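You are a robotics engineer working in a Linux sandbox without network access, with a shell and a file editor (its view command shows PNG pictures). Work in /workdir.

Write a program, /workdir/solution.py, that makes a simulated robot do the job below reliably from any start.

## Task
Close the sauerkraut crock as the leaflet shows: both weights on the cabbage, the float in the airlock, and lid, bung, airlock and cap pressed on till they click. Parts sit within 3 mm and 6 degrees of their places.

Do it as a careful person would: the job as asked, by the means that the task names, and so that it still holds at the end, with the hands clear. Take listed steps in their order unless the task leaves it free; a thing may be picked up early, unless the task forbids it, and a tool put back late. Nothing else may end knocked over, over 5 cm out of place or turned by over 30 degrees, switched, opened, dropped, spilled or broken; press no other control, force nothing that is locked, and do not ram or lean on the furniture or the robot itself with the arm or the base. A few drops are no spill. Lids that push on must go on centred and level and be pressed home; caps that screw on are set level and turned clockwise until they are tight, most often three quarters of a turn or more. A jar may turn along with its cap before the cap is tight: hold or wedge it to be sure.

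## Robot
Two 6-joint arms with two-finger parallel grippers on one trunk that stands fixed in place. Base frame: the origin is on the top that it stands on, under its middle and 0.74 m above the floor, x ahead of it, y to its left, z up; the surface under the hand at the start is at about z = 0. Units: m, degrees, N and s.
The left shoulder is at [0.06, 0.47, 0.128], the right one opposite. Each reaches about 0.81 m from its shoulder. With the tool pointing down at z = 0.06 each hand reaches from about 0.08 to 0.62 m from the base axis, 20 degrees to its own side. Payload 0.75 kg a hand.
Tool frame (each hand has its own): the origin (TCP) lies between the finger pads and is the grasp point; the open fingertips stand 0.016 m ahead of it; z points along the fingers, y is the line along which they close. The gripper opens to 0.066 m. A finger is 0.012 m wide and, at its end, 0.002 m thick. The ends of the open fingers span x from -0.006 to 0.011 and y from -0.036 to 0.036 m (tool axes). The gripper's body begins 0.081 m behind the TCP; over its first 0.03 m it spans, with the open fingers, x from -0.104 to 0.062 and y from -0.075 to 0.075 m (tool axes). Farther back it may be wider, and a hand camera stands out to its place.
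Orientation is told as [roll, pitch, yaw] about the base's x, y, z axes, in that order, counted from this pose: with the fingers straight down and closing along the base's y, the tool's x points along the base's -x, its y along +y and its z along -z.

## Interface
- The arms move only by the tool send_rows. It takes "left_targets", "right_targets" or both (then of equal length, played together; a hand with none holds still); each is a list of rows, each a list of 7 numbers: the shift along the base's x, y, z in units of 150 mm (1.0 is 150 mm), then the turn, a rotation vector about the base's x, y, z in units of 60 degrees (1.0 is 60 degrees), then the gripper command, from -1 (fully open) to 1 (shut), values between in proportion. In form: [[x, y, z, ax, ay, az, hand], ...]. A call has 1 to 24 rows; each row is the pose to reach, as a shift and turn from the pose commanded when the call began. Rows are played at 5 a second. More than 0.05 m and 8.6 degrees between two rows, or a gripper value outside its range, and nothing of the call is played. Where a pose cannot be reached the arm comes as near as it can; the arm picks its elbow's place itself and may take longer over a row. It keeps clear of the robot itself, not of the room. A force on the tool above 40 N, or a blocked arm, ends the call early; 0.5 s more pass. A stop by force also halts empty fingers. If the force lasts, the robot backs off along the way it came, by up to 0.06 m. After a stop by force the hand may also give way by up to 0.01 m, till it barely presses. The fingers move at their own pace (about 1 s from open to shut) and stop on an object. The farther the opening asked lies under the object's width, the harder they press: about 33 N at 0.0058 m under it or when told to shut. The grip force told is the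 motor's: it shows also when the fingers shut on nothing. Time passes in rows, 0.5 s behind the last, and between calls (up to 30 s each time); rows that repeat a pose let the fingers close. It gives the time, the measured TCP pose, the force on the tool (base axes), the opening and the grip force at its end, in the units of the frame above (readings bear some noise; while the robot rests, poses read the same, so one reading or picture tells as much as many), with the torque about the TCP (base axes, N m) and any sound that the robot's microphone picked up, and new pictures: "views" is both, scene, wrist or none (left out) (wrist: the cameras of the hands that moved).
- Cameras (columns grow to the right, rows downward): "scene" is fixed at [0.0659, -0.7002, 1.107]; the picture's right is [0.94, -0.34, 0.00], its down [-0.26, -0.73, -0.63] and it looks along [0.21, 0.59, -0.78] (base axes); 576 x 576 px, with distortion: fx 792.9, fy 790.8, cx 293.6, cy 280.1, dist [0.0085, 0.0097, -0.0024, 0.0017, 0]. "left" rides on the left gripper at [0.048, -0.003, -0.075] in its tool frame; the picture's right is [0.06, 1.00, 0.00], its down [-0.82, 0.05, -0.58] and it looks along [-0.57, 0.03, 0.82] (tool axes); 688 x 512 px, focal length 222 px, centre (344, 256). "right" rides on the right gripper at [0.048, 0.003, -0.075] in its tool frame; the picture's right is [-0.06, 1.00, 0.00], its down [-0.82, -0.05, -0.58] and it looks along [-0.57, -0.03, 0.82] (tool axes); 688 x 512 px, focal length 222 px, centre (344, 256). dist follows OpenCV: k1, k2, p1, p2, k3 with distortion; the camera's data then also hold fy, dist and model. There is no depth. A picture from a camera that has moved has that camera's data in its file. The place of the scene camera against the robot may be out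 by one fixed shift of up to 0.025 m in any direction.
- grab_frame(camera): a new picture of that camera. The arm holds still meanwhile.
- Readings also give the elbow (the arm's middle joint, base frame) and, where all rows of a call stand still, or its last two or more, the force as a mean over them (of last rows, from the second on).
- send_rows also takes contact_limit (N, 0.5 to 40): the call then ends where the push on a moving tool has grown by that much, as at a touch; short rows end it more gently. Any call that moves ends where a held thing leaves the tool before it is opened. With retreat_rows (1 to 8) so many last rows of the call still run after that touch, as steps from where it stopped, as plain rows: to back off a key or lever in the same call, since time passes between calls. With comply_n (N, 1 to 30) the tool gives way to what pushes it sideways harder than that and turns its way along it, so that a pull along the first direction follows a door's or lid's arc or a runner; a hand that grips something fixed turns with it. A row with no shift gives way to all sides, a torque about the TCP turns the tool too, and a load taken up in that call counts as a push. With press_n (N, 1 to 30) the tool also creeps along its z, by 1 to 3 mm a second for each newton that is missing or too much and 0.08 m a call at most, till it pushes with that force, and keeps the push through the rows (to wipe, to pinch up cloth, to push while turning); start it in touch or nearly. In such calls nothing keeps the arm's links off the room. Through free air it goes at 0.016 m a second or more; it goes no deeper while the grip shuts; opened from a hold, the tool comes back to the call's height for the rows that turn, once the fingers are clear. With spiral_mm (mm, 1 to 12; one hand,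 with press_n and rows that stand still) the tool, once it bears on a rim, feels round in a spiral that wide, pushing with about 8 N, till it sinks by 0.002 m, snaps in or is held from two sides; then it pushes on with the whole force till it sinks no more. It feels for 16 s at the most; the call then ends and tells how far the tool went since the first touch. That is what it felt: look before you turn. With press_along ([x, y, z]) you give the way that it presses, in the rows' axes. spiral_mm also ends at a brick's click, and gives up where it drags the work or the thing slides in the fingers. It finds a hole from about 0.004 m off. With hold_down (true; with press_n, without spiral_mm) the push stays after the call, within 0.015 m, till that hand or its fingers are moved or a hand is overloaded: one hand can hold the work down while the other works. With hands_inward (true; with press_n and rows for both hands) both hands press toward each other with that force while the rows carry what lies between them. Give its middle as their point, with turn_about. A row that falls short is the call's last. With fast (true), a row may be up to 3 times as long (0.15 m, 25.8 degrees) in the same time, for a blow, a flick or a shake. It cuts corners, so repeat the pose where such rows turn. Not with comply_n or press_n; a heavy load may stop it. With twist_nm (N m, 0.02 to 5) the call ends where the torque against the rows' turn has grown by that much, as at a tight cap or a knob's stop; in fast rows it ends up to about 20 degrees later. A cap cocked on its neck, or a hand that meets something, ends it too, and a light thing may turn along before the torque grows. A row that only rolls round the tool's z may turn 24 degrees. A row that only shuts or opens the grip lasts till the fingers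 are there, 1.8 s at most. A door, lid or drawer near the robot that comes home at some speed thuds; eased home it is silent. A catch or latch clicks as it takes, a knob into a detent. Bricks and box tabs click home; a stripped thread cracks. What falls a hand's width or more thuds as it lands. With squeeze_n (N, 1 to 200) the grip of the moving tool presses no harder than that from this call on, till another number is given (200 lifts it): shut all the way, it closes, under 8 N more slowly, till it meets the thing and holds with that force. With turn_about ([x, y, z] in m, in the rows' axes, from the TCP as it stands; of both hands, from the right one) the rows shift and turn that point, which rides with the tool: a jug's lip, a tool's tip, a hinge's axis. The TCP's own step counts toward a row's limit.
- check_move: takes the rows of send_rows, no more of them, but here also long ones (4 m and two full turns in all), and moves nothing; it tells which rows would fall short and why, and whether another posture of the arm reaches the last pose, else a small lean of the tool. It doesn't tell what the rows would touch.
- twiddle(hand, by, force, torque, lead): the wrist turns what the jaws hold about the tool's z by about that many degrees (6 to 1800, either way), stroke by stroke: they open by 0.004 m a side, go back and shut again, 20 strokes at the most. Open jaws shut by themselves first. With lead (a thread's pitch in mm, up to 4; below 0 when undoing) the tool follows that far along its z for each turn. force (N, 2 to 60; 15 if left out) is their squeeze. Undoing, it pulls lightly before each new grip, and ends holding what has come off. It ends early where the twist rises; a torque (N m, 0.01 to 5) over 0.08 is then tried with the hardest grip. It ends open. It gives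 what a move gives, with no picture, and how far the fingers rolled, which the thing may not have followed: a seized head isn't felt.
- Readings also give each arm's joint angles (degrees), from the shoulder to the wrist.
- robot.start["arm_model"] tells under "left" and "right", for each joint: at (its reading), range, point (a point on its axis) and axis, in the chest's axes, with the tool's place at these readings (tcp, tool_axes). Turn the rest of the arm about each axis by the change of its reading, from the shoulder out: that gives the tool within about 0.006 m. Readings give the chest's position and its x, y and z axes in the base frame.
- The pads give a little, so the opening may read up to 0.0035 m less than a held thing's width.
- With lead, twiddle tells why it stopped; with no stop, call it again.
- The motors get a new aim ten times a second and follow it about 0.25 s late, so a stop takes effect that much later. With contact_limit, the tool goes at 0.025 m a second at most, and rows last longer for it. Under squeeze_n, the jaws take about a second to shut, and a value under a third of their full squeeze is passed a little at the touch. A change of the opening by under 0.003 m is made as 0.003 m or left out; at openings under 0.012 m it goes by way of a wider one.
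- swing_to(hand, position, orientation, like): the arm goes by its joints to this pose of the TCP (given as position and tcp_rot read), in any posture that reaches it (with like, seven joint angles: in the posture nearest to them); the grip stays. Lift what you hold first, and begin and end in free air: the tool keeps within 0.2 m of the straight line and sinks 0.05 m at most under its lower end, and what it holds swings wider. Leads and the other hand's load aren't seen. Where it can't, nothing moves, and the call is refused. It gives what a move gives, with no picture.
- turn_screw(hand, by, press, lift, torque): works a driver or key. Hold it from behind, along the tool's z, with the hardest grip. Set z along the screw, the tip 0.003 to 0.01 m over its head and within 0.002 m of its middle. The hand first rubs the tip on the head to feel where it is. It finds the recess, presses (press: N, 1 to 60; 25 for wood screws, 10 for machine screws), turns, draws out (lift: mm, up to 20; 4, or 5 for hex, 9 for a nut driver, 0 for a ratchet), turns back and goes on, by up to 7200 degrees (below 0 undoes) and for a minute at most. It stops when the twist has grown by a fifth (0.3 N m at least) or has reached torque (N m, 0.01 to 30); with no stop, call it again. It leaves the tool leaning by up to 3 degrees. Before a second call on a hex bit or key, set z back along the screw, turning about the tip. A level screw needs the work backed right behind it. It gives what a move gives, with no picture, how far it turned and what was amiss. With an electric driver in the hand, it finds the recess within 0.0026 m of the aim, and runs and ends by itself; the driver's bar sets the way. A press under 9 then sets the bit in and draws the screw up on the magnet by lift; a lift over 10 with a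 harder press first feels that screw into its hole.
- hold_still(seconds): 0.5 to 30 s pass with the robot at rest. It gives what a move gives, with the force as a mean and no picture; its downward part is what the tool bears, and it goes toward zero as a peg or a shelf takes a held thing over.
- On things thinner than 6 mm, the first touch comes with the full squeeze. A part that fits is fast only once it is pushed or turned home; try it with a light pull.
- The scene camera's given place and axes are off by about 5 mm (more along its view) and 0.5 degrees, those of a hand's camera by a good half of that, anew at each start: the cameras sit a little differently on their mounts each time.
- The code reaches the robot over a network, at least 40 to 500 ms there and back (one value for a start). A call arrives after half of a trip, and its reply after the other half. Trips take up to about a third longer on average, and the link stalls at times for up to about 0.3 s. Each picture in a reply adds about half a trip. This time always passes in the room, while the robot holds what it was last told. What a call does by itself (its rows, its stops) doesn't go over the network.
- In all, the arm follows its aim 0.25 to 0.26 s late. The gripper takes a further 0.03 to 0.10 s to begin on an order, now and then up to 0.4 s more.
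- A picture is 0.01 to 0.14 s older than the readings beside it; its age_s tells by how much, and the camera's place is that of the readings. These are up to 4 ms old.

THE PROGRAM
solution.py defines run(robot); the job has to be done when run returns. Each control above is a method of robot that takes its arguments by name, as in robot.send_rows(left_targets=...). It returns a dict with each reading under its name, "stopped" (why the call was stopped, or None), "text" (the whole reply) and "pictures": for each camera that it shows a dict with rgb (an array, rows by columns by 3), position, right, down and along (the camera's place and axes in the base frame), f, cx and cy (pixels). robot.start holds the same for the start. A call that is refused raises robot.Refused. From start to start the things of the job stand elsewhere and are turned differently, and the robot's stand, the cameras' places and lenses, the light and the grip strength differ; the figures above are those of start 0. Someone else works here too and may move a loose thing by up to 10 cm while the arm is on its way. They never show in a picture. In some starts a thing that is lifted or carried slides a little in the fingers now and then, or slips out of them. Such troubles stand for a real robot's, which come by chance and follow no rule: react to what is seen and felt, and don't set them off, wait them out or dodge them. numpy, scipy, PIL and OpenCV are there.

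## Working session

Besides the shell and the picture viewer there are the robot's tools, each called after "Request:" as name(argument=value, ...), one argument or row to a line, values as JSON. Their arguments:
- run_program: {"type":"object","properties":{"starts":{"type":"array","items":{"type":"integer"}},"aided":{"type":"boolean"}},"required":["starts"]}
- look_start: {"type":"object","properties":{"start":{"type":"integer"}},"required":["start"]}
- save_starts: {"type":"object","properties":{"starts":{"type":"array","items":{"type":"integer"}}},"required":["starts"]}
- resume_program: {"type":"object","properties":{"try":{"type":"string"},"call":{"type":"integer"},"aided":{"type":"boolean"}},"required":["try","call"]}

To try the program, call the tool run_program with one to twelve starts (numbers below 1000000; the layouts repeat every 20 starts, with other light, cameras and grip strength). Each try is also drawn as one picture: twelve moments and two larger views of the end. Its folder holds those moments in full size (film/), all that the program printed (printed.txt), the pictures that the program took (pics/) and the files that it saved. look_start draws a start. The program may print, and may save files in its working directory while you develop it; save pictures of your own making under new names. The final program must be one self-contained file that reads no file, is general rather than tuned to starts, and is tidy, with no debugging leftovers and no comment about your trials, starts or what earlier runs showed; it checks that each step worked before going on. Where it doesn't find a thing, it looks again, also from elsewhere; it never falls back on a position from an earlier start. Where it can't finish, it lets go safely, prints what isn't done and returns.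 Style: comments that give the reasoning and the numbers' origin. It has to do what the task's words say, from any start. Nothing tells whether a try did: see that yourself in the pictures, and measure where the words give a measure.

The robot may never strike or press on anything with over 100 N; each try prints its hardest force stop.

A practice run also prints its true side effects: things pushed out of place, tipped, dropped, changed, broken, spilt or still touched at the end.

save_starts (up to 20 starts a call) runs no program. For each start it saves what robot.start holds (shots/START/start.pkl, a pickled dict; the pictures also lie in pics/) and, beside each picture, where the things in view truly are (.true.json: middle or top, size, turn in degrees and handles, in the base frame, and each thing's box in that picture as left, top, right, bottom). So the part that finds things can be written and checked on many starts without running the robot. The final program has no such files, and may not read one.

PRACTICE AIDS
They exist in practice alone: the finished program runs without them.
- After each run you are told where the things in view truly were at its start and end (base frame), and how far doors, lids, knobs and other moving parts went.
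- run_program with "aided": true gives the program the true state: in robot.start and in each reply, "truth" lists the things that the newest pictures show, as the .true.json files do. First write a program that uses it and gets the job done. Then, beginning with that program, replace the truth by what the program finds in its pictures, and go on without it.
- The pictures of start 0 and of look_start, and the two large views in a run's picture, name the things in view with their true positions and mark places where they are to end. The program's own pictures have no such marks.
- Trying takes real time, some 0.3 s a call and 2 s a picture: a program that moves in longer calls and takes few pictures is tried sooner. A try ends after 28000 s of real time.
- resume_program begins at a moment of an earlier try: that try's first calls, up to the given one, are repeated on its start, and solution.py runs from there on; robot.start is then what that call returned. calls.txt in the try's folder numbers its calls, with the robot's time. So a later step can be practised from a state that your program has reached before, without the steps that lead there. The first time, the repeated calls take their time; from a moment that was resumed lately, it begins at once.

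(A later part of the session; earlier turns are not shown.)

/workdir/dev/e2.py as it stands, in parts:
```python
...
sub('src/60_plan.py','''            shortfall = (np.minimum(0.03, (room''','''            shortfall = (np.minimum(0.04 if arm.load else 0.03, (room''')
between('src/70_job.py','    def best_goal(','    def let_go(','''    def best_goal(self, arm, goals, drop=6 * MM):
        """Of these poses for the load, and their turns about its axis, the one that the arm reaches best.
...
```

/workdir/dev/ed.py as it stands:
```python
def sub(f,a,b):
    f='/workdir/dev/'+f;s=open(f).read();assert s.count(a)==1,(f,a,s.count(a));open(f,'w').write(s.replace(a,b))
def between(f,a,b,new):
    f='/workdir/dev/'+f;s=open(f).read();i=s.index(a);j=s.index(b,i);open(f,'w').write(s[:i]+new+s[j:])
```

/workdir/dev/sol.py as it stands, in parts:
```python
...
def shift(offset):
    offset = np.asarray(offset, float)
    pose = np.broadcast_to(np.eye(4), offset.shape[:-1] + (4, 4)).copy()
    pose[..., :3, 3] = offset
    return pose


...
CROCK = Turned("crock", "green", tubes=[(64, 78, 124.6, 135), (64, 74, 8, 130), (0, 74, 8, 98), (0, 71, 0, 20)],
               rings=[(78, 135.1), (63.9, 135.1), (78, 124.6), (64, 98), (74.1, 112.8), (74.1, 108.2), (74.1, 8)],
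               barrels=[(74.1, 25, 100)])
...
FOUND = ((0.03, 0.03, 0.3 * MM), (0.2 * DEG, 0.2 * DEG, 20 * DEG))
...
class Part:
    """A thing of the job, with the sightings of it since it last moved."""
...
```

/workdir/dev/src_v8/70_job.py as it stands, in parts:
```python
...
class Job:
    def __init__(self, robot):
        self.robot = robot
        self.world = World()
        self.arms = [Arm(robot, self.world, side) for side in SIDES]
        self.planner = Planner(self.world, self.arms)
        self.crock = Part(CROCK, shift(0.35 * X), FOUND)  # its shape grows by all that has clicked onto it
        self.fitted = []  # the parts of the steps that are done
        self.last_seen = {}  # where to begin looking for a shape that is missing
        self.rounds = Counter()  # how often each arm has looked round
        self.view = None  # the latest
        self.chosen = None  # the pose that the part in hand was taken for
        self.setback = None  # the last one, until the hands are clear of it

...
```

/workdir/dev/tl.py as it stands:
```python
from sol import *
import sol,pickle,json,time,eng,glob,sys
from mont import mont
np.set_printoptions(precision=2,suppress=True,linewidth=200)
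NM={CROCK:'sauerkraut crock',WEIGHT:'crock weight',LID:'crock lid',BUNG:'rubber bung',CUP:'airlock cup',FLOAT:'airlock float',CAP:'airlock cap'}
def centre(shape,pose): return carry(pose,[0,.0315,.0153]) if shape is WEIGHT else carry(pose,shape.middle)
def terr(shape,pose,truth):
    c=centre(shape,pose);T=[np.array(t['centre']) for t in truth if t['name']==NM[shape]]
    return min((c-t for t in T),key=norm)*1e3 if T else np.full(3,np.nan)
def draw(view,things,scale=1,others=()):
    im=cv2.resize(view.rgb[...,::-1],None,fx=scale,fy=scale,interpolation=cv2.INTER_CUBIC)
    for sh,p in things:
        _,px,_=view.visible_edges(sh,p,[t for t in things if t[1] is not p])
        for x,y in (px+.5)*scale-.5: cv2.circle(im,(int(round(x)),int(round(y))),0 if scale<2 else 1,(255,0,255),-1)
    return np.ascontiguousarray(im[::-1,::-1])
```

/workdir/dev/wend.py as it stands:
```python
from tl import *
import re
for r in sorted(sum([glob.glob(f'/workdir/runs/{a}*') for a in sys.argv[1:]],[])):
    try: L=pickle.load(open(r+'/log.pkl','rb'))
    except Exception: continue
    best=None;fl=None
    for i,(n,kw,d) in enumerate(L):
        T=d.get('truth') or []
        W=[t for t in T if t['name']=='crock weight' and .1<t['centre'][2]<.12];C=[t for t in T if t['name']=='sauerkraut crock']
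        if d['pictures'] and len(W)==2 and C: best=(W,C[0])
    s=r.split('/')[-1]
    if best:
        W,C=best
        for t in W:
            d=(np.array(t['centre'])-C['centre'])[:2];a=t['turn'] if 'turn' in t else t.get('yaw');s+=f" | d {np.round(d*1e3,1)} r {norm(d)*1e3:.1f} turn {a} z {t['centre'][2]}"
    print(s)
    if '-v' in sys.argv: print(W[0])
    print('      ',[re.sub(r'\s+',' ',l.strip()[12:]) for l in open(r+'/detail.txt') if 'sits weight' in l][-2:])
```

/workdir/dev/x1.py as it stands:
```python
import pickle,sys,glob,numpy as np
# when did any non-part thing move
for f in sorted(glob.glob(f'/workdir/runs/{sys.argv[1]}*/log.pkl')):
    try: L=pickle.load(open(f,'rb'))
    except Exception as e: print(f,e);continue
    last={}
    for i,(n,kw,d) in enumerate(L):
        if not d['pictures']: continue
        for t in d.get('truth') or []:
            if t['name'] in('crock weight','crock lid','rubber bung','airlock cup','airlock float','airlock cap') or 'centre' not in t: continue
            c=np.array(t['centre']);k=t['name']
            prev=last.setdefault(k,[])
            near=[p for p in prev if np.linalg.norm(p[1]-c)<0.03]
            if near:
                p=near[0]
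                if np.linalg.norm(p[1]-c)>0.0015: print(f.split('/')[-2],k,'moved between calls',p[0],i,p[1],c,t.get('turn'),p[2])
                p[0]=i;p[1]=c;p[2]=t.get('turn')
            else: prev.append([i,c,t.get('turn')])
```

Request:
run_program(
  starts=[423,434,433,427,426,439,436,438,435,422,428,431],
  aided=true,
)

```text
start 423: the program ran to its end; ended at 619 s after 342 calls; force stops 0; side effects: none; picture: runs/033_start423/film.png
truly, at the start (base frame, m): sauerkraut crock middle [0.178, 0.088, 0.068], turned 77.0 degrees; crock weight middle [0.26, 0.29, 0.016], turned -89.0 degrees; crock weight middle [0.357, 0.145, 0.016], turned 175.0 degrees; airlock float middle [0.403, 0.334, 0.018], turned 122.0 degrees; crock lid middle [0.243, -0.232, 0.018], turned 137.0 degrees; rubber bung middle [0.34, 0.221, 0.013], turned 10.0 degrees; airlock cup middle [0.608, 0.036, 0.019], turned 151.0 degrees; airlock cap middle [0.508, -0.253, 0.008], turned -171.0 degrees; mason jar middle [0.65, -0.24, 0.063], turned -99.0 degrees; leaflet middle [0.633, 0.354, 0.133], turned -85.0 degrees
truly, at the end (base frame, m): sauerkraut crock middle [0.178, 0.088, 0.068], turned 77.0 degrees; airlock float middle [0.177, 0.087, 0.207], turned 82.0 degrees; crock lid middle [0.178, 0.088, 0.145], turned 149.0 degrees; rubber bung middle [0.178, 0.088, 0.162], turned -20.0 degrees; airlock cup middle [0.178, 0.088, 0.192], turned 84.0 degrees; airlock cap middle [0.178, 0.088, 0.226], turned -131.0 degrees; leaflet middle [0.633, 0.354, 0.133], turned -85.0 degrees; canning jar middle [0.65, -0.47, 0.083], turned -77.0 degrees; mason jar middle [0.662, -0.35, 0.063], turned -88.0 degrees
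aside airlock
The crock is closed.
END MB 198 cpu 49 t 618.5 calls 343

start 434: the program ran to its end; ended at 495 s after 305 calls; force stops 0; side effects: none; picture: runs/033_start434/film.png
truly, at the start (base frame, m): sauerkraut crock middle [0.182, -0.097, 0.068], turned -19.0 degrees; crock weight middle [0.366, -0.053, 0.016], turned 20.0 degrees; crock weight middle [0.396, 0.081, 0.016], turned -100.0 degrees; airlock float middle [0.092, 0.229, 0.018], turned 139.0 degrees; crock lid middle [0.293, -0.337, 0.018], turned 53.0 degrees; rubber bung middle [0.243, 0.126, 0.013], turned 48.0 degrees; airlock cup middle [0.517, -0.256, 0.019], turned -90.0 degrees; airlock cap middle [0.513, -0.126, 0.008], turned -64.0 degrees; mason jar middle [0.6, -0.39, 0.063], turned -99.0 degrees
truly, at the end (base frame, m): sauerkraut crock middle [0.182, -0.097, 0.068], turned -19.0 degrees; crock weight middle [0.152, -0.086, 0.114], turned 70.0 degrees; crock weight middle [0.212, -0.108, 0.114], turned -110.0 degrees; airlock float middle [0.181, -0.097, 0.207], turned 117.0 degrees; crock lid middle [0.182, -0.097, 0.145], turned 102.0 degrees; rubber bung middle [0.182, -0.097, 0.162], turned 38.0 degrees; airlock cup middle [0.182, -0.097, 0.192], turned -100.0 degrees; airlock cap middle [0.182, -0.097, 0.226], turned -24.0 degrees; mason jar middle [0.6, -0.39, 0.063], turned -99.0 degrees; mason jar middle [0.612, -0.5, 0.063], turned -88.0 degrees; canning jar middle [0.6, -0.62, 0.083], turned -77.0 degrees
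The crock is closed.
END MB 197 cpu 38 t 494.8 calls 306

start 433: the program ran to its end; ended at 789 s after 351 calls; force stops 0; side effects: none; picture: runs/033_start433/film.png
truly, at the start (base frame, m): sauerkraut crock middle [0.22, -0.06, 0.068], turned -90.0 degrees; crock weight middle [0.081, 0.132, 0.016], turned -70.0 degrees; crock weight middle [0.258, 0.114, 0.016], turned -30.0 degrees; airlock float middle [0.065, 0.306, 0.018], turned -50.0 degrees; crock lid middle [0.298, -0.463, 0.018], turned -44.0 degrees; rubber bung middle [0.211, 0.254, 0.013], turned 100.0 degrees; airlock cup middle [0.095, -0.118, 0.019], turned 83.0 degrees; airlock cap middle [0.372, -0.035, 0.008], turned -136.0 degrees; mason jar middle [0.55, -0.39, 0.063], turned -99.0 degrees; mason jar middle [0.562, -0.5, 0.063], turned -88.0 degrees; canning jar middle [0.55, -0.62, 0.083], turned -77.0 degrees; leaflet middle [0.531, 0.193, 0.133], turned -88.0 degrees
truly, at the end (base frame, m): sauerkraut crock middle [0.22, -0.06, 0.068], turned -90.0 degrees; airlock float middle [0.221, -0.06, 0.207], turned -170.0 degrees; crock lid middle [0.22, -0.06, 0.145], turned 20.0 degrees; rubber bung middle [0.22, -0.06, 0.162], turned -63.0 degrees; airlock cup middle [0.22, -0.06, 0.192], turned -116.0 degrees; airlock cap middle [0.22, -0.06, 0.226], turned -112.0 degrees; mason jar middle [0.55, -0.39, 0.063], turned -99.0 degrees; mason jar middle [0.562, -0.5, 0.063], turned -88.0 degrees; canning jar middle [0.55, -0.62, 0.083], turned -77.0 degrees; leaflet middle [0.531, 0.193, 0.133], turned -88.0 degrees
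Setback: the float isn't where it was
The crock is closed.
END MB 251 cpu 42 t 788.4 calls 352

start 427: the program ran to its end; ended at 566 s after 318 calls; force stops 0; side effects: none; picture: runs/033_start427/film.png
truly, at the start (base frame, m): sauerkraut crock middle [0.25, -0.009, 0.068], turned 88.0 degrees; crock weight middle [0.091, 0.176, 0.016], turned 110.0 degrees; crock weight middle [0.247, 0.158, 0.016], turned -89.0 degrees; airlock float middle [0.313, 0.348, 0.018], turned 78.0 degrees; crock lid middle [0.127, -0.258, 0.018], turned 152.0 degrees; rubber bung middle [0.404, 0.103, 0.013], turned -37.0 degrees; airlock cup middle [0.49, -0.147, 0.019], turned 9.0 degrees; airlock cap middle [0.3, -0.357, 0.008], turned 121.0 degrees; leaflet middle [0.565, 0.197, 0.133], turned -86.0 degrees; mason jar middle [0.6, -0.39, 0.063], turned -99.0 degrees; mason jar middle [0.612, -0.5, 0.063], turned -88.0 degrees
truly, at the end (base frame, m): sauerkraut crock middle [0.25, -0.009, 0.068], turned 88.0 degrees; airlock float middle [0.249, -0.008, 0.207], turned 37.0 degrees; crock lid middle [0.25, -0.009, 0.145], turned 154.0 degrees; rubber bung middle [0.25, -0.009, 0.162], turned -56.0 degrees; airlock cup middle [0.25, -0.009, 0.192], turned -125.0 degrees; airlock cap middle [0.25, -0.009, 0.226], turned 158.0 degrees; mason jar middle [0.6, -0.39, 0.063], turned -99.0 degrees; mason jar middle [0.612, -0.5, 0.063], turned -88.0 degrees; canning jar middle [0.6, -0.62, 0.083], turned -77.0 degrees; leaflet middle [0.565, 0.197, 0.133], turned -86.0 degrees
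The crock is closed.
END MB 202 cpu 40 t 566.1 calls 319

start 426: the program ran to its end; ended at 586 s after 325 calls; force stops 0; side effects: none; picture: runs/033_start426/film.png
truly, at the start (base frame, m): sauerkraut crock middle [0.197, -0.115, 0.068], turned 8.0 degrees; crock weight middle [0.262, 0.123, 0.016], turned -159.0 degrees; crock weight middle [0.396, 0.298, 0.016], turned 32.0 degrees; airlock float middle [0.216, 0.296, 0.018], turned -71.0 degrees; crock lid middle [0.504, -0.1, 0.018], turned -88.0 degrees; rubber bung middle [0.41, 0.147, 0.013], turned 26.0 degrees; airlock cup middle [0.351, -0.008, 0.019], turned 129.0 degrees; airlock cap middle [0.262, -0.404, 0.008], turned 9.0 degrees; leaflet middle [0.591, 0.225, 0.133], turned -93.0 degrees; mason jar middle [0.6, -0.39, 0.063], turned -99.0 degrees
truly, at the end (base frame, m): sauerkraut crock middle [0.197, -0.115, 0.068], turned 8.0 degrees; airlock float middle [0.197, -0.115, 0.207], turned 129.0 degrees; crock lid middle [0.197, -0.115, 0.145], turned -65.0 degrees; rubber bung middle [0.197, -0.115, 0.162], turned 3.0 degrees; airlock cup middle [0.197, -0.115, 0.192], turned -114.0 degrees; airlock cap middle [0.197, -0.115, 0.226], turned 84.0 degrees; mason jar middle [0.6, -0.39, 0.063], turned -99.0 degrees; mason jar middle [0.612, -0.5, 0.063], turned -88.0 degrees; canning jar middle [0.6, -0.62, 0.083], turned -77.0 degrees; leaflet middle [0.591, 0.225, 0.133], turned -93.0 degrees
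The crock is closed.
END MB 202 cpu 39 t 586.4 calls 326

start 439: the program ran to its end; ended at 696 s after 352 calls; force stops 0; side effects: none; picture: runs/033_start439/film.png
truly, at the start (base frame, m): sauerkraut crock middle [0.359, -0.086, 0.068], turned 178.0 degrees; crock weight middle [0.307, 0.186, 0.016], turned 15.0 degrees; crock weight middle [0.318, 0.377, 0.016], turned 97.0 degrees; airlock float middle [0.475, 0.044, 0.018], turned 157.0 degrees; crock lid middle [0.332, -0.366, 0.018], turned 175.0 degrees; rubber bung middle [0.512, 0.288, 0.013], turned 81.0 degrees; airlock cup middle [0.613, -0.219, 0.019], turned 136.0 degrees; airlock cap middle [0.546, -0.35, 0.008], turned -137.0 degrees; leaflet middle [0.684, 0.18, 0.133], turned -91.0 degrees
truly, at the end (base frame, m): sauerkraut crock middle [0.359, -0.085, 0.068], turned 178.0 degrees; airlock float middle [0.358, -0.086, 0.207], turned -160.0 degrees; crock lid middle [0.359, -0.085, 0.145], turned -155.0 degrees; rubber bung middle [0.359, -0.085, 0.162], turned 112.0 degrees; airlock cup middle [0.359, -0.085, 0.192], turned -108.0 degrees; airlock cap middle [0.359, -0.085, 0.226], turned -108.0 degrees
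Setback: the weight isn't where it was
aside airlock
The crock is closed.
END MB 205 cpu 50 t 696.2 calls 353

start 436: the program ran to its end; ended at 648 s after 345 calls; force stops 0; side effects: none; picture: runs/033_start436/film.png
truly, at the start (base frame, m): sauerkraut crock middle [0.308, -0.076, 0.068], turned 48.0 degrees; crock weight middle [0.325, 0.115, 0.016], turned 81.0 degrees; crock weight middle [0.283, 0.344, 0.016], turned 135.0 degrees; airlock float middle [0.219, 0.12, 0.018], turned 76.0 degrees; crock lid middle [0.182, -0.307, 0.018], turned -76.0 degrees; rubber bung middle [0.489, 0.121, 0.013], turned -71.0 degrees; airlock cup middle [0.586, -0.194, 0.019], turned -137.0 degrees; airlock cap middle [0.421, -0.282, 0.008], turned -17.0 degrees; mason jar middle [0.7, -0.39, 0.063], turned -99.0 degrees; leaflet middle [0.677, 0.177, 0.133], turned -89.0 degrees
truly, at the end (base frame, m): sauerkraut crock middle [0.308, -0.076, 0.068], turned 48.0 degrees; crock lid middle [0.308, -0.076, 0.145], turned -98.0 degrees; rubber bung middle [0.308, -0.076, 0.162], turned -91.0 degrees; airlock cup middle [0.308, -0.076, 0.192], turned -106.0 degrees; airlock cap middle [0.308, -0.076, 0.226], turned 4.0 degrees
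Setback: the lid isn't where it was
aside airlock
The crock is closed.
END MB 214 cpu 51 t 647.8 calls 346

start 438: the program ran to its end; ended at 618 s after 361 calls; force stops 0; side effects: none; picture: runs/033_start438/film.png
truly, at the start (base frame, m): sauerkraut crock middle [0.414, 0.117, 0.068], turned -14.0 degrees; crock weight middle [0.188, 0.153, 0.016], turned 126.0 degrees; crock weight middle [0.375, 0.315, 0.016], turned 37.0 degrees; airlock float middle [0.511, 0.379, 0.018], turned -77.0 degrees; crock lid middle [0.362, -0.13, 0.018], turned 159.0 degrees; rubber bung middle [0.398, 0.465, 0.013], turned -126.0 degrees; airlock cup middle [0.588, 0.031, 0.019], turned 69.0 degrees; airlock cap middle [0.555, -0.124, 0.008], turned 139.0 degrees; leaflet middle [0.68, 0.353, 0.133], turned -85.0 degrees
truly, at the end (base frame, m): sauerkraut crock middle [0.414, 0.117, 0.068], turned -14.0 degrees; crock lid middle [0.414, 0.117, 0.145], turned 180.0 degrees; rubber bung middle [0.414, 0.117, 0.162], turned -166.0 degrees; airlock cup middle [0.414, 0.117, 0.192], turned 120.0 degrees; airlock cap middle [0.414, 0.117, 0.226], turned 179.0 degrees; leaflet middle [0.68, 0.353, 0.133], turned -85.0 degrees; canning jar middle [0.7, -0.47, 0.083], turned -77.0 degrees
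aside airlock
aside cap
The crock is closed.
END MB 200 cpu 51 t 618.3 calls 362

start 435: the program ran to its end; ended at 732 s after 351 calls; force stops 0; side effects: none; picture: runs/033_start435/film.png
truly, at the start (base frame, m): sauerkraut crock middle [0.32, 0.044, 0.068], turned -84.0 degrees; crock weight middle [0.321, 0.39, 0.016], turned -3.0 degrees; crock weight middle [0.372, 0.215, 0.016], turned -60.0 degrees; airlock float middle [0.496, 0.128, 0.018], turned -54.0 degrees; crock lid middle [0.192, -0.219, 0.018], turned 115.0 degrees; rubber bung middle [0.466, 0.339, 0.013], turned -65.0 degrees; airlock cup middle [0.182, 0.065, 0.019], turned -112.0 degrees; airlock cap middle [0.498, -0.186, 0.008], turned 134.0 degrees; leaflet middle [0.633, 0.208, 0.133], turned -88.0 degrees; mason jar middle [0.65, -0.29, 0.063], turned -99.0 degrees
truly, at the end (base frame, m): sauerkraut crock middle [0.32, 0.044, 0.068], turned -84.0 degrees; airlock float middle [0.32, 0.045, 0.207], turned -74.0 degrees; crock lid middle [0.32, 0.044, 0.145], turned -22.0 degrees; rubber bung middle [0.32, 0.044, 0.162], turned -95.0 degrees; airlock cup middle [0.32, 0.044, 0.192], turned 141.0 degrees; airlock cap middle [0.32, 0.044, 0.226], turned 164.0 degrees; canning jar middle [0.65, -0.52, 0.083], turned -77.0 degrees; mason jar middle [0.662, -0.4, 0.063], turned -88.0 degrees; mason jar middle [0.65, -0.29, 0.063], turned -99.0 degrees; leaflet middle [0.633, 0.208, 0.133], turned -88.0 degrees
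Setback: the lid isn't where it was
aside airlock
The crock is closed.
END MB 212 cpu 50 t 732.3 calls 352

start 422: the program ran to its end; ended at 545 s after 322 calls; force stops 0; side effects: none; picture: runs/033_start422/film.png
truly, at the start (base frame, m): sauerkraut crock middle [0.193, 0.019, 0.068], turned 139.0 degrees; crock weight middle [0.434, 0.137, 0.016], turned 179.0 degrees; crock weight middle [0.394, -0.021, 0.016], turned 180.0 degrees; airlock float middle [0.315, 0.347, 0.018], turned -90.0 degrees; crock lid middle [0.31, -0.225, 0.018], turned -150.0 degrees; rubber bung middle [0.388, 0.278, 0.013], turned -162.0 degrees; airlock cup middle [0.569, -0.031, 0.019], turned 68.0 degrees; airlock cap middle [0.527, -0.308, 0.008], turned 157.0 degrees; leaflet middle [0.633, 0.245, 0.133], turned -88.0 degrees
truly, at the end (base frame, m): sauerkraut crock middle [0.193, 0.019, 0.068], turned 139.0 degrees; airlock float middle [0.193, 0.018, 0.207], turned -145.0 degrees; crock lid middle [0.193, 0.019, 0.145], turned -119.0 degrees; rubber bung middle [0.193, 0.019, 0.162], turned 145.0 degrees; airlock cup middle [0.193, 0.019, 0.192], turned -100.0 degrees; airlock cap middle [0.193, 0.019, 0.226], turned -136.0 degrees; leaflet middle [0.633, 0.245, 0.133], turned -88.0 degrees; canning jar middle [0.7, -0.52, 0.083], turned -77.0 degrees
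The crock is closed.
END MB 198 cpu 39 t 545.2 calls 323

start 428: the program ran to its end; ended at 793 s after 437 calls; force stops 0; side effects: none; picture: runs/033_start428/film.png
truly, at the start (base frame, m): sauerkraut crock middle [0.384, 0.288, 0.068], turned 9.0 degrees; crock weight middle [0.404, 0.476, 0.016], turned -137.0 degrees; crock weight middle [0.422, 0.037, 0.016], turned 179.0 degrees; airlock float middle [0.186, 0.329, 0.018], turned 172.0 degrees; crock lid middle [0.271, -0.227, 0.018], turned 114.0 degrees; rubber bung middle [0.31, 0.11, 0.013], turned 156.0 degrees; airlock cup middle [0.649, -0.094, 0.019], turned -128.0 degrees; airlock cap middle [0.482, -0.25, 0.008], turned -82.0 degrees; leaflet middle [0.661, 0.323, 0.133], turned -92.0 degrees
truly, at the end (base frame, m): sauerkraut crock middle [0.384, 0.288, 0.068], turned 9.0 degrees; crock lid middle [0.384, 0.288, 0.145], turned 54.0 degrees; rubber bung middle [0.384, 0.288, 0.162], turned -87.0 degrees; airlock cup middle [0.384, 0.288, 0.192], turned 139.0 degrees; airlock cap middle [0.384, 0.288, 0.226], turned 144.0 degrees; leaflet middle [0.661, 0.323, 0.133], turned -92.0 degrees; canning jar middle [0.7, -0.52, 0.083], turned -77.0 degrees
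Setback: the left arm was stopped: stopped in row 7 (left hand): the held thing left the tool; the commanded p
Setback: the left arm was stopped: stopped in row 8 (left hand): the held thing left the tool; the commanded p
push bung
aside airlock
aside cap
The crock is closed.
END MB 221 cpu 58 t 793.4 calls 438

start 431: the program ran to its end; ended at 607 s after 352 calls; force stops 0; side effects: none; picture: runs/033_start431/film.png
truly, at the start (base frame, m): sauerkraut crock middle [0.31, -0.018, 0.068], turned -110.0 degrees; crock weight middle [0.267, 0.32, 0.016], turned -46.0 degrees; crock weight middle [0.397, 0.183, 0.016], turned 85.0 degrees; airlock float middle [0.546, 0.096, 0.018], turned 75.0 degrees; crock lid middle [0.286, -0.238, 0.018], turned -178.0 degrees; rubber bung middle [0.402, 0.484, 0.013], turned 152.0 degrees; airlock cup middle [0.681, -0.159, 0.019], turned 68.0 degrees; airlock cap middle [0.424, -0.185, 0.008], turned 15.0 degrees
truly, at the end (base frame, m): sauerkraut crock middle [0.31, -0.018, 0.068], turned -110.0 degrees; airlock float middle [0.311, -0.018, 0.207], turned 50.0 degrees; crock lid middle [0.31, -0.018, 0.145], turned -167.0 degrees; rubber bung middle [0.31, -0.018, 0.162], turned 83.0 degrees; airlock cup middle [0.31, -0.018, 0.192], turned 160.0 degrees; airlock cap middle [0.31, -0.018, 0.226], turned 16.0 degrees; leaflet middle [0.684, 0.322, 0.133], turned -89.0 degrees; canning jar middle [0.7, -0.52, 0.083], turned -77.0 degrees
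aside airlock
The crock is closed.
END MB 198 cpu 47 t 607.0 calls 353
```

```bash
cd /workdir/dev; python x1.py 033; python w10.py 033; python wend.py 033 | grep -v True; grep -n -B6 -A14 "Setback" ../runs/033_start428/detail.txt | cut -c1-260 | head -90
```

```text
033_start422 Fmax 29 insert cap: lower#2 9.5
033_start423 Fmax 26 
033_start426 Fmax 27 insert weight: lower#3 3.3
033_start427 Fmax 22 
033_start428 Fmax 39  is now the measured one ['heard: thud']; == push bung
033_start431 Fmax 32 take airlock glide miss [-10.8  -9.6 -10.2]mm [-0.
033_start433 Fmax 27 [245] float sup None
033_start434 Fmax 26 
033_start435 Fmax 28 [111] lid sup None
033_start436 Fmax 31 [112] lid sup None
033_start438 Fmax 23 [156] bung sup 0.48; [158] bung sup 0.62; [294] float sup 0.63
033_start439 Fmax 23 [78] weight sup None
033_start422 | d [-30.  11.] r 32.0 turn 70.0 z 0.114 | d [ 30. -11.] r 32.0 turn -110.0 z 0.114
033_start423 | d [27. 15.] r 30.9 turn -60.0 z 0.114 | d [-28. -17.] r 32.8 turn 120.0 z 0.114
033_start426 | d [-31.  -6.] r 31.6 turn 100.0 z 0.114 | d [31.  5.] r 31.4 turn -80.0 z 0.114
033_start427 | d [-28. -16.] r 32.2 turn 121.0 z 0.114 | d [27. 17.] r 31.9 turn -58.0 z 0.114
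033_start428 | d [15. 27.] r 30.9 turn -30.0 z 0.114 | d [-18. -27.] r 32.4 turn 150.0 z 0.114
033_start431 | d [31. 10.] r 32.6 turn -71.0 z 0.114 | d [-30. -10.] r 31.6 turn 109.0 z 0.114
033_start433 | d [-16. -27.] r 31.4 turn 150.0 z 0.114 | d [16. 27.] r 31.4 turn -30.0 z 0.114
033_start434 | d [-30.  11.] r 32.0 turn 70.0 z 0.114 | d [ 30. -11.] r 32.0 turn -110.0 z 0.114
033_start435 | d [-16. -28.] r 32.2 turn 150.0 z 0.114 | d [16. 28.] r 32.2 turn -30.0 z 0.114
033_start436 | d [-31.  -6.] r 31.6 turn 100.0 z 0.114 | d [31.  6.] r 31.6 turn -79.0 z 0.114
033_start438 | d [-16. -26.] r 30.5 turn 151.0 z 0.114 | d [14. 28.] r 31.3 turn -29.0 z 0.114
033_start439 | d [-27. -17.] r 31.9 turn 120.0 z 0.114 | d [27. 16.] r 31.4 turn -60.0 z 0.114
11-   right dq [0.05, 0.04, -0.22, 1.07, -0.39, 0.84] sd [0.15, 0.08, 0.12, 0.03, 0.09, 0.4] mount [-0.8  0.9 -0.7]mm [-0.2  0.2  0. ]deg base [ 0.1 -0.   1. ] 1.0
12-== take weight left  0.7 lean 0 at [397. 483.   7.] to [382. 290.  98.]
13-[36] t111 look l gap 26.9 | weight err[-3.   2.7 -1.1] tilt 0.2/0 sup 1.0
14-[38] t113 look l gap 26.9 | weight err[-2.9  2.7 -1.2] tilt 0.2/0 sup 1.0
15-   lower 0.9 from [ 0.9 -1.7 30.5] via [ 1.5 -0.5 22. ] [-0.9 -0.8 11.6] [-1.3  0.4  3.4] [-0.6  0.3  0.9] ang [ 0.7  0.  -0.2] F[0.  0.7 2.2]
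16-  [45] send_rows: stopped in row 7 (left hand): the held thing left the tool; the commanded pose is now the measured one []
17:Setback: the left arm was stopped: stopped in row 7 (left hand): the held thing left the tool; the commanded pose is now the measured one
18-   found [50..53] weight level [397. 484.   8.] err[-3.5  4.3 -0.7] tilt 0.1/0
19-== take weight left  1.0 lean 0 at [397. 484.   8.] to [382. 290.  98.]
20-[57] t149 look l gap 26.9 | weight err[-3.5  4.2 -0.9] tilt 0.1/0 sup 0.95
21-[59] t150 look l gap 26.9 | weight err[-3.5  4.  -1.1] tilt 0.1/0 sup 1.0
22-   lower -0.9 from [-0.2  2.4 29.8] via [ 0.1  0.5 24.6] [-0.8  0.4 16.4] [0.2 0.4 7.1] [ 0.1 -1.2  1.8] [ 0.2 -1.2  0. ] [-0.4 -0.3 -0.9] ang [0.3 0.3 0.1] F[-1.6  1.4  2. ]
23-[69] t163 look l gap 13.6 | held weight err[-3.9  3.4 -1.7] tilt 0.3/0 sup 1.00 slid [ 0.1 -0.  -0.1]mm [-0.  -0.1  0. ]deg
24-== insert weight at 97.6 q [-26.   6. 101.   1.  73.   5.] lean 1
25-[72] t172 look l gap 13.6 | crock err[-2.4  2.4 -0.9] tilt 0.2/0 sup 0.96 | held weight err[-1.9  3.  -0.4] tilt 0.3/0 sup 0.98 slid [ 0.1  0.  -1.6]mm [-0.   0.  -0.1]deg
26-   lower -1.1 from [ 0.3  3.  29.7] via [ 0.8  0.3 21.9] [-1.4 -0.8 12.1] [-0.1 -0.7  5.6] [-0.1 -0.6  1.6] [-0.2 -0.3 -1.1] ang [ 0.2  0.1 -0. ] F[ 1.3 -0.9 -0.2]
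27-[78] t179 look l gap 13.6 | crock err[-2.5  2.3 -0.8] tilt 0.2/0 sup 0.89 | held weight err[-1.3  2.5 -1.7] tilt 0.4/0 sup 0.80 slid [ 0.   0.  -0.3]mm [0.  0.1 0.1]deg
28-   lower -0.6 from [ 0.2 -0.4 17.2] via [ 0.   0.7 11.2] [0.2 0.5 4.5] [-0.6  0.9  0.9] [-0.2 -0.1 -0.6] ang [0.3 0.3 0.1] F[ 0.4 -0.1 -1. ]
29-   lower 0.6 from [-1.1 -1.8 24.4] via [-0.1  0.3 19.1] [ 1.4  0.1 12.6] [0.9 0.5 5.4] [ 0.4 -0.3  0.6] ang [-0.   0.2  0.1] F[ 1.1 -0.6 -0.3]
30-[90] t196 look l gap 66.1 | weight err[-3.   3.2 -1.2] tilt 0.1/0 sup 0.93
31-   sits weight True [-1.6  0.5 -0.1]mm [ -0.1  -0.  -29.8]deg
--
33-[93] t202 look l gap 26.9 | weight err[-0.4  3.  -0.7] tilt 0.1/0 sup 0.94
34-[95] t204 look l gap 26.9 | weight err[-0.5  3.1 -0.7] tilt 0.1/0 sup 0.98
35-   lower 0.1 from [ 3.1  3.6 28.9] via [ 0.9  0.1 23.8] [-0.7  2.  12.9] [-0.4 -0.3  4.4] [ 0.1 -0.9  0.1] ang [0.2 0.1 0.1] F[ 2.  -1.8  2.3]
36-[103] t214 look l gap 13.6 | held weight err[0.3 3.  0. ] tilt 0.3/0 sup 0.94 slid [-0.   0.1 -0.1]mm [-0. -0. -0.]deg
37-== insert weight at 97.8 q [-35.  -1. 111.   2.  60.  -4.] lean 10
38-  [104] send_rows: stopped in row 8 (left hand): the held thing left the tool; the commanded pose is now the measured one ['heard: thud']
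39:Setback: the left arm was stopped: stopped in row 8 (left hand): the held thing left the tool; the commanded pose is now the measured one
40-   glide miss [ 1.  -0.3 12.1]mm [-1.2 -1.1 -0.1]deg F[-7.9  8.8 -6. ]
41-   found [109..112] weight level [418.  41.   7.] err[ 0.1  3.1 -0.7] tilt 0.1/0
42-== take weight left  3.1 lean 0 at [418.  41.   7.] to [382. 290.  98.]
43-[116] t243 look l gap 26.9 | weight err[-0.1  3.  -0.8] tilt 0.1/0 sup 1.0
44-[118] t244 look l gap 26.9 | weight err[-0.2  3.  -0.8] tilt 0.1/0 sup 1.0
45-   lower 0.4 from [ 0.1  0.5 31. ] via [-0.3 -0.7 24.4] [-2.2  1.1 12.2] [-2.   0.7  3.7] [1.2 0.  3.2] [ 2.2 -1.4  3. ] [-0.5 -0.1  0.4] ang [ 0.7  0.2 -0. ] F[-7.   8.9  1.6]
46-[128] t257 look l gap 13.6 | held weight err[-0.3  2.8 -0.4] tilt 0.3/0 sup 1.00 slid [-0.   0.  -0.2]mm [-0. -0. -0.]deg
47-== insert weight at 97.9 q [-35.   6. 102.   2.  73.  -4.] lean 1
48-[130] t261 look l gap 13.6 | crock err[-2.4  2.3 -0.6] tilt 0.2/0 sup 0.99 | held weight err[-0.8  3.1 -1.1] tilt 0.3/0 sup 0.89 slid [-0.  -0.  -0.1]mm [-0.   0.   0.1]deg
49-   lower -2.1 from [-1.2 -2.7 31.8] via [ 0.6  0.6 26.2] [-0.4  1.2 16.1] [0.3 1.  7.2] [0.7 0.3 2.7] [-1.8 -0.4 -1.7] [-1.6  0.3 -2. ] [ 0.7 -0.4 -2.1] ang [-0.4  0.4 -0. ] F[ 0.4  0.1 -0.1]
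50-[138] t270 look l gap 13.6 | crock err[-2.5  2.4 -0.7] tilt 0.2/0 sup 0.93 | held weight err[-1.2  2.8 -1.6] tilt 0.4/0 sup 0.98 slid [ 0.  -0.2  0.2]mm [ 0. -0.  0.]deg
51-   lower 0.0 from [ 0.7 -0.2 17.1] via [ 0.1 -0.1 12.7] [-0.  -0.3  7.9] [-0.8 -0.6  3.4] [ 0.2 -0.2  1.2] [ 0.1 -0.2  0. ] ang [ 0.2 -0.1 -0.1] F[0.2 0.7 0.9]
52-   lower -0.7 from [ 1.2  1.6 25. ] via [ 0.6  1.1 17.5] [ 0.7 -0.2  9.7] [ 0.6 -0.5  3.8] [ 0.  -0.1  1.2] [-0.4  0.3 -0.7] ang [ 0.3  0.1 -0.1] F[ 1.9 -1.3  2.8]
53-[152] t291 look l gap 65.8 | weight err[-1.4  2.6 -1.1] tilt 0.0/0 sup 0.96
```

```bash
cd /workdir/dev; cat w_drop.py; cat build.sh; grep -l "DROP\|drop" ../runs/*/printed.txt | tr '\n' ' '
```

```text
# ---- practice only: let the load go at a random moment of the carry
_rng=np.random.default_rng(int(time.time()*1e3)%2**31);DROP={'row':None,'n':{}}
P_DROP={WEIGHT:.3,LID:.35,BUNG:.7,CUP:.6,FLOAT:.7,CAP:.7}
_take2=Job.take
def take2(self,plan):
    DROP['row']=None;_take2(self,plan);sh=plan.part.shape
    if DROP['n'].get(sh,0)<1 and _rng.random()<P_DROP[sh]: DROP['row']=int(_rng.integers(1,38))
Job.take=take2
_send2=Arm.send
def send2(self,aims,**o):
    if not self.load or DROP['row'] is None or sys._getframe(1).f_code.co_name!='follow': return _send2(self,aims,**o)
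    k=DROP['row']
    if k+3>len(aims): DROP['row']=max(0,k-len(aims));return _send2(self,aims,**o)
    DROP['row']=None;sh=self.load.shape;DROP['n'][sh]=DROP['n'].get(sh,0)+1
    j=max(0,k-20);r=_send2(self,aims[:j],**o) if j else None
    if r: return r
    batch=np.array(aims[j:k+3]);rows=between(forward(self.side,self.aim),forward(self.side,batch))/ROW_UNITS
    g=np.ones(len(rows));g[-3:]=max(-1,1-2*(self.width+.012)/OPEN_GAP)
    g[-5:-3]=g[-1] if len(g)>4 else 1
    rep=self.robot.send_rows(**{self.side+'_targets':np.c_[rows,g].tolist()},views='none');self.read(rep);self.aim=self.q if rep['stopped'] else batch[-1]
    self.grip=float(g[-1]);_send2(self,[self.aim]*5);self.grip=1.;_send2(self,[self.aim]*6)
    print('DROP',sh.name,'at',np.round(carry(self.tool@self.in_hand,sh.middle)*1e3),'tilt',round(lean_of(self.tool@self.in_hand)/DEG))
    return 'the held thing left the tool'
Arm.send=send2
#!/bin/bash
cd /workdir/dev; cat src/*.py > sol.py
if [ "$1" = final ]; then cp sol.py ../solution.py; elif [ -n "$1" ]; then cat sol.py "$@" > ../solution.py; fi
../runs/027_start300/printed.txt ../runs/027_start304/printed.txt ../runs/027_start305/printed.txt ../runs/027_start307/printed.txt ../runs/027_start333/printed.txt ../runs/027_start334/printed.txt ../runs/027_start336/printed.txt ../runs/027_start339/printed.txt 
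```

```bash
cd /workdir/dev; cat > /workdir/tmp/e.py <<'E'
from ed import *
sub('src/70_job.py','''        self.crock = Part(CROCK, shift(0.35 * X), FOUND)  # its shape grows by all that has clicked onto it
''','''        # Until the crock is seen, its pose only says where a search begins: in the middle of the arms' reach.
        self.crock = Part(CROCK, shift(0.35 * X), FOUND)  # its shape grows by all that has clicked onto it
''')
E
PYTHONPATH=. python /workdir/tmp/e.py; ./build.sh w_log.py w_drop.py; cat ../runs/027_start3*/printed.txt | cut -c1-130 | grep -v "^END" | head -90
```

```text
Setback: the left arm was stopped: stopped in row 9 (left hand): the held thing left the tool; the commanded p
DROP lid at [ 290. -217.   95.] tilt 1
Setback: the right arm was stopped: the held thing left the tool
DROP airlock at [302.   3. 358.] tilt 22
Setback: the left arm was stopped: the held thing left the tool
aside airlock
Setback: the float isn't where it was
DROP float at [337.  84. 289.] tilt 0
Setback: the left arm was stopped: the held thing left the tool
Setback: the left arm was stopped: stopped in row 9 (left hand): the held thing left the tool; the commanded p
The crock is closed.
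DROP airlock at [ 448. -346.  211.] tilt 91
Setback: the right arm was stopped: the held thing left the tool
DROP cap at [328.  28. 278.] tilt 1
Setback: the left arm was stopped: the held thing left the tool
Setback: the cap is upside down
aside cap
aside cap
The crock is closed.
Setback: the weight doesn't go all the way in
DROP bung at [215. -31. 216.] tilt 0
Setback: the left arm was stopped: the held thing left the tool
Setback: the bung isn't where it was
Setback: the bung isn't where it was
aside bung
DROP float at [278.  15. 286.] tilt 1
Setback: the left arm was stopped: the held thing left the tool
Setback: the float isn't where it was
Setback: the float is upside down
aside float
aside float
The crock is closed.
DROP bung at [358.  53. 229.] tilt 0
Setback: the left arm was stopped: the held thing left the tool
aside bung
Setback: the bung isn't where it was
Setback: the bung isn't where it was
Setback: the bung isn't where it was
Setback: the bung isn't where it was
Setback: the bung isn't where it was
Setback: the bung isn't where it was
Not done: bung, airlock, float, cap.
DROP lid at [ 386. -196.  204.] tilt 0
Setback: the right arm was stopped: the held thing left the tool
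DROP airlock at [  99. -110.   91.] tilt 91
Setback: the right arm was stopped: the held thing left the tool
DROP cap at [304. -69. 293.] tilt 0
Setback: the right arm was stopped: the held thing left the tool
The crock is closed.
DROP weight at [295. -50. 194.] tilt 1
Setback: the right arm was stopped: the held thing left the tool
Setback: the weight doesn't go all the way in
DROP lid at [  27. -185.  199.] tilt 0
Setback: the right arm was stopped: the held thing left the tool
DROP bung at [220. -28. 210.] tilt 20
Setback: the left arm was stopped: the held thing left the tool
DROP float at [120.   5. 277.] tilt 23
Setback: the left arm was stopped: the held thing left the tool
Setback: the float is nowhere to be seen
Setback: the float is nowhere to be seen
Setback: the float is nowhere to be seen
Setback: the float is nowhere to be seen
Setback: the float is nowhere to be seen
Setback: the float is nowhere to be seen
Not done: float, cap.
Setback: the weight isn't where it was
DROP weight at [327. 162. 156.] tilt 1
Setback: the left arm was stopped: the held thing left the tool
Setback: the right arm was stopped: stopped in row 10 (right hand): the held thing left the tool; the commande
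Setback: the airlock lies the other way round
aside airlock
DROP airlock at [ 385. -323.  222.] tilt 56
Setback: the right arm was stopped: the held thing left the tool
Setback: the float isn't where it was
DROP cap at [ 401. -210.  279.] tilt 0
Setback: the right arm was stopped: the held thing left the tool
Setback: the cap is upside down
aside cap
aside cap
The crock is closed.
DROP weight at [334. 375.  95.] tilt 2
Setback: the left arm was stopped: the held thing left the tool
DROP lid at [ 339. -365.  140.] tilt 2
Setback: the right arm was stopped: the held thing left the tool
DROP bung at [457.  65. 204.] tilt 16
Setback: the left arm was stopped: the held thing left the tool
Setback: the bung is nowhere to be seen
Setback: the bung is nowhere to be seen
Setback: the bung is nowhere to be seen
Setback: the bung is nowhere to be seen
```

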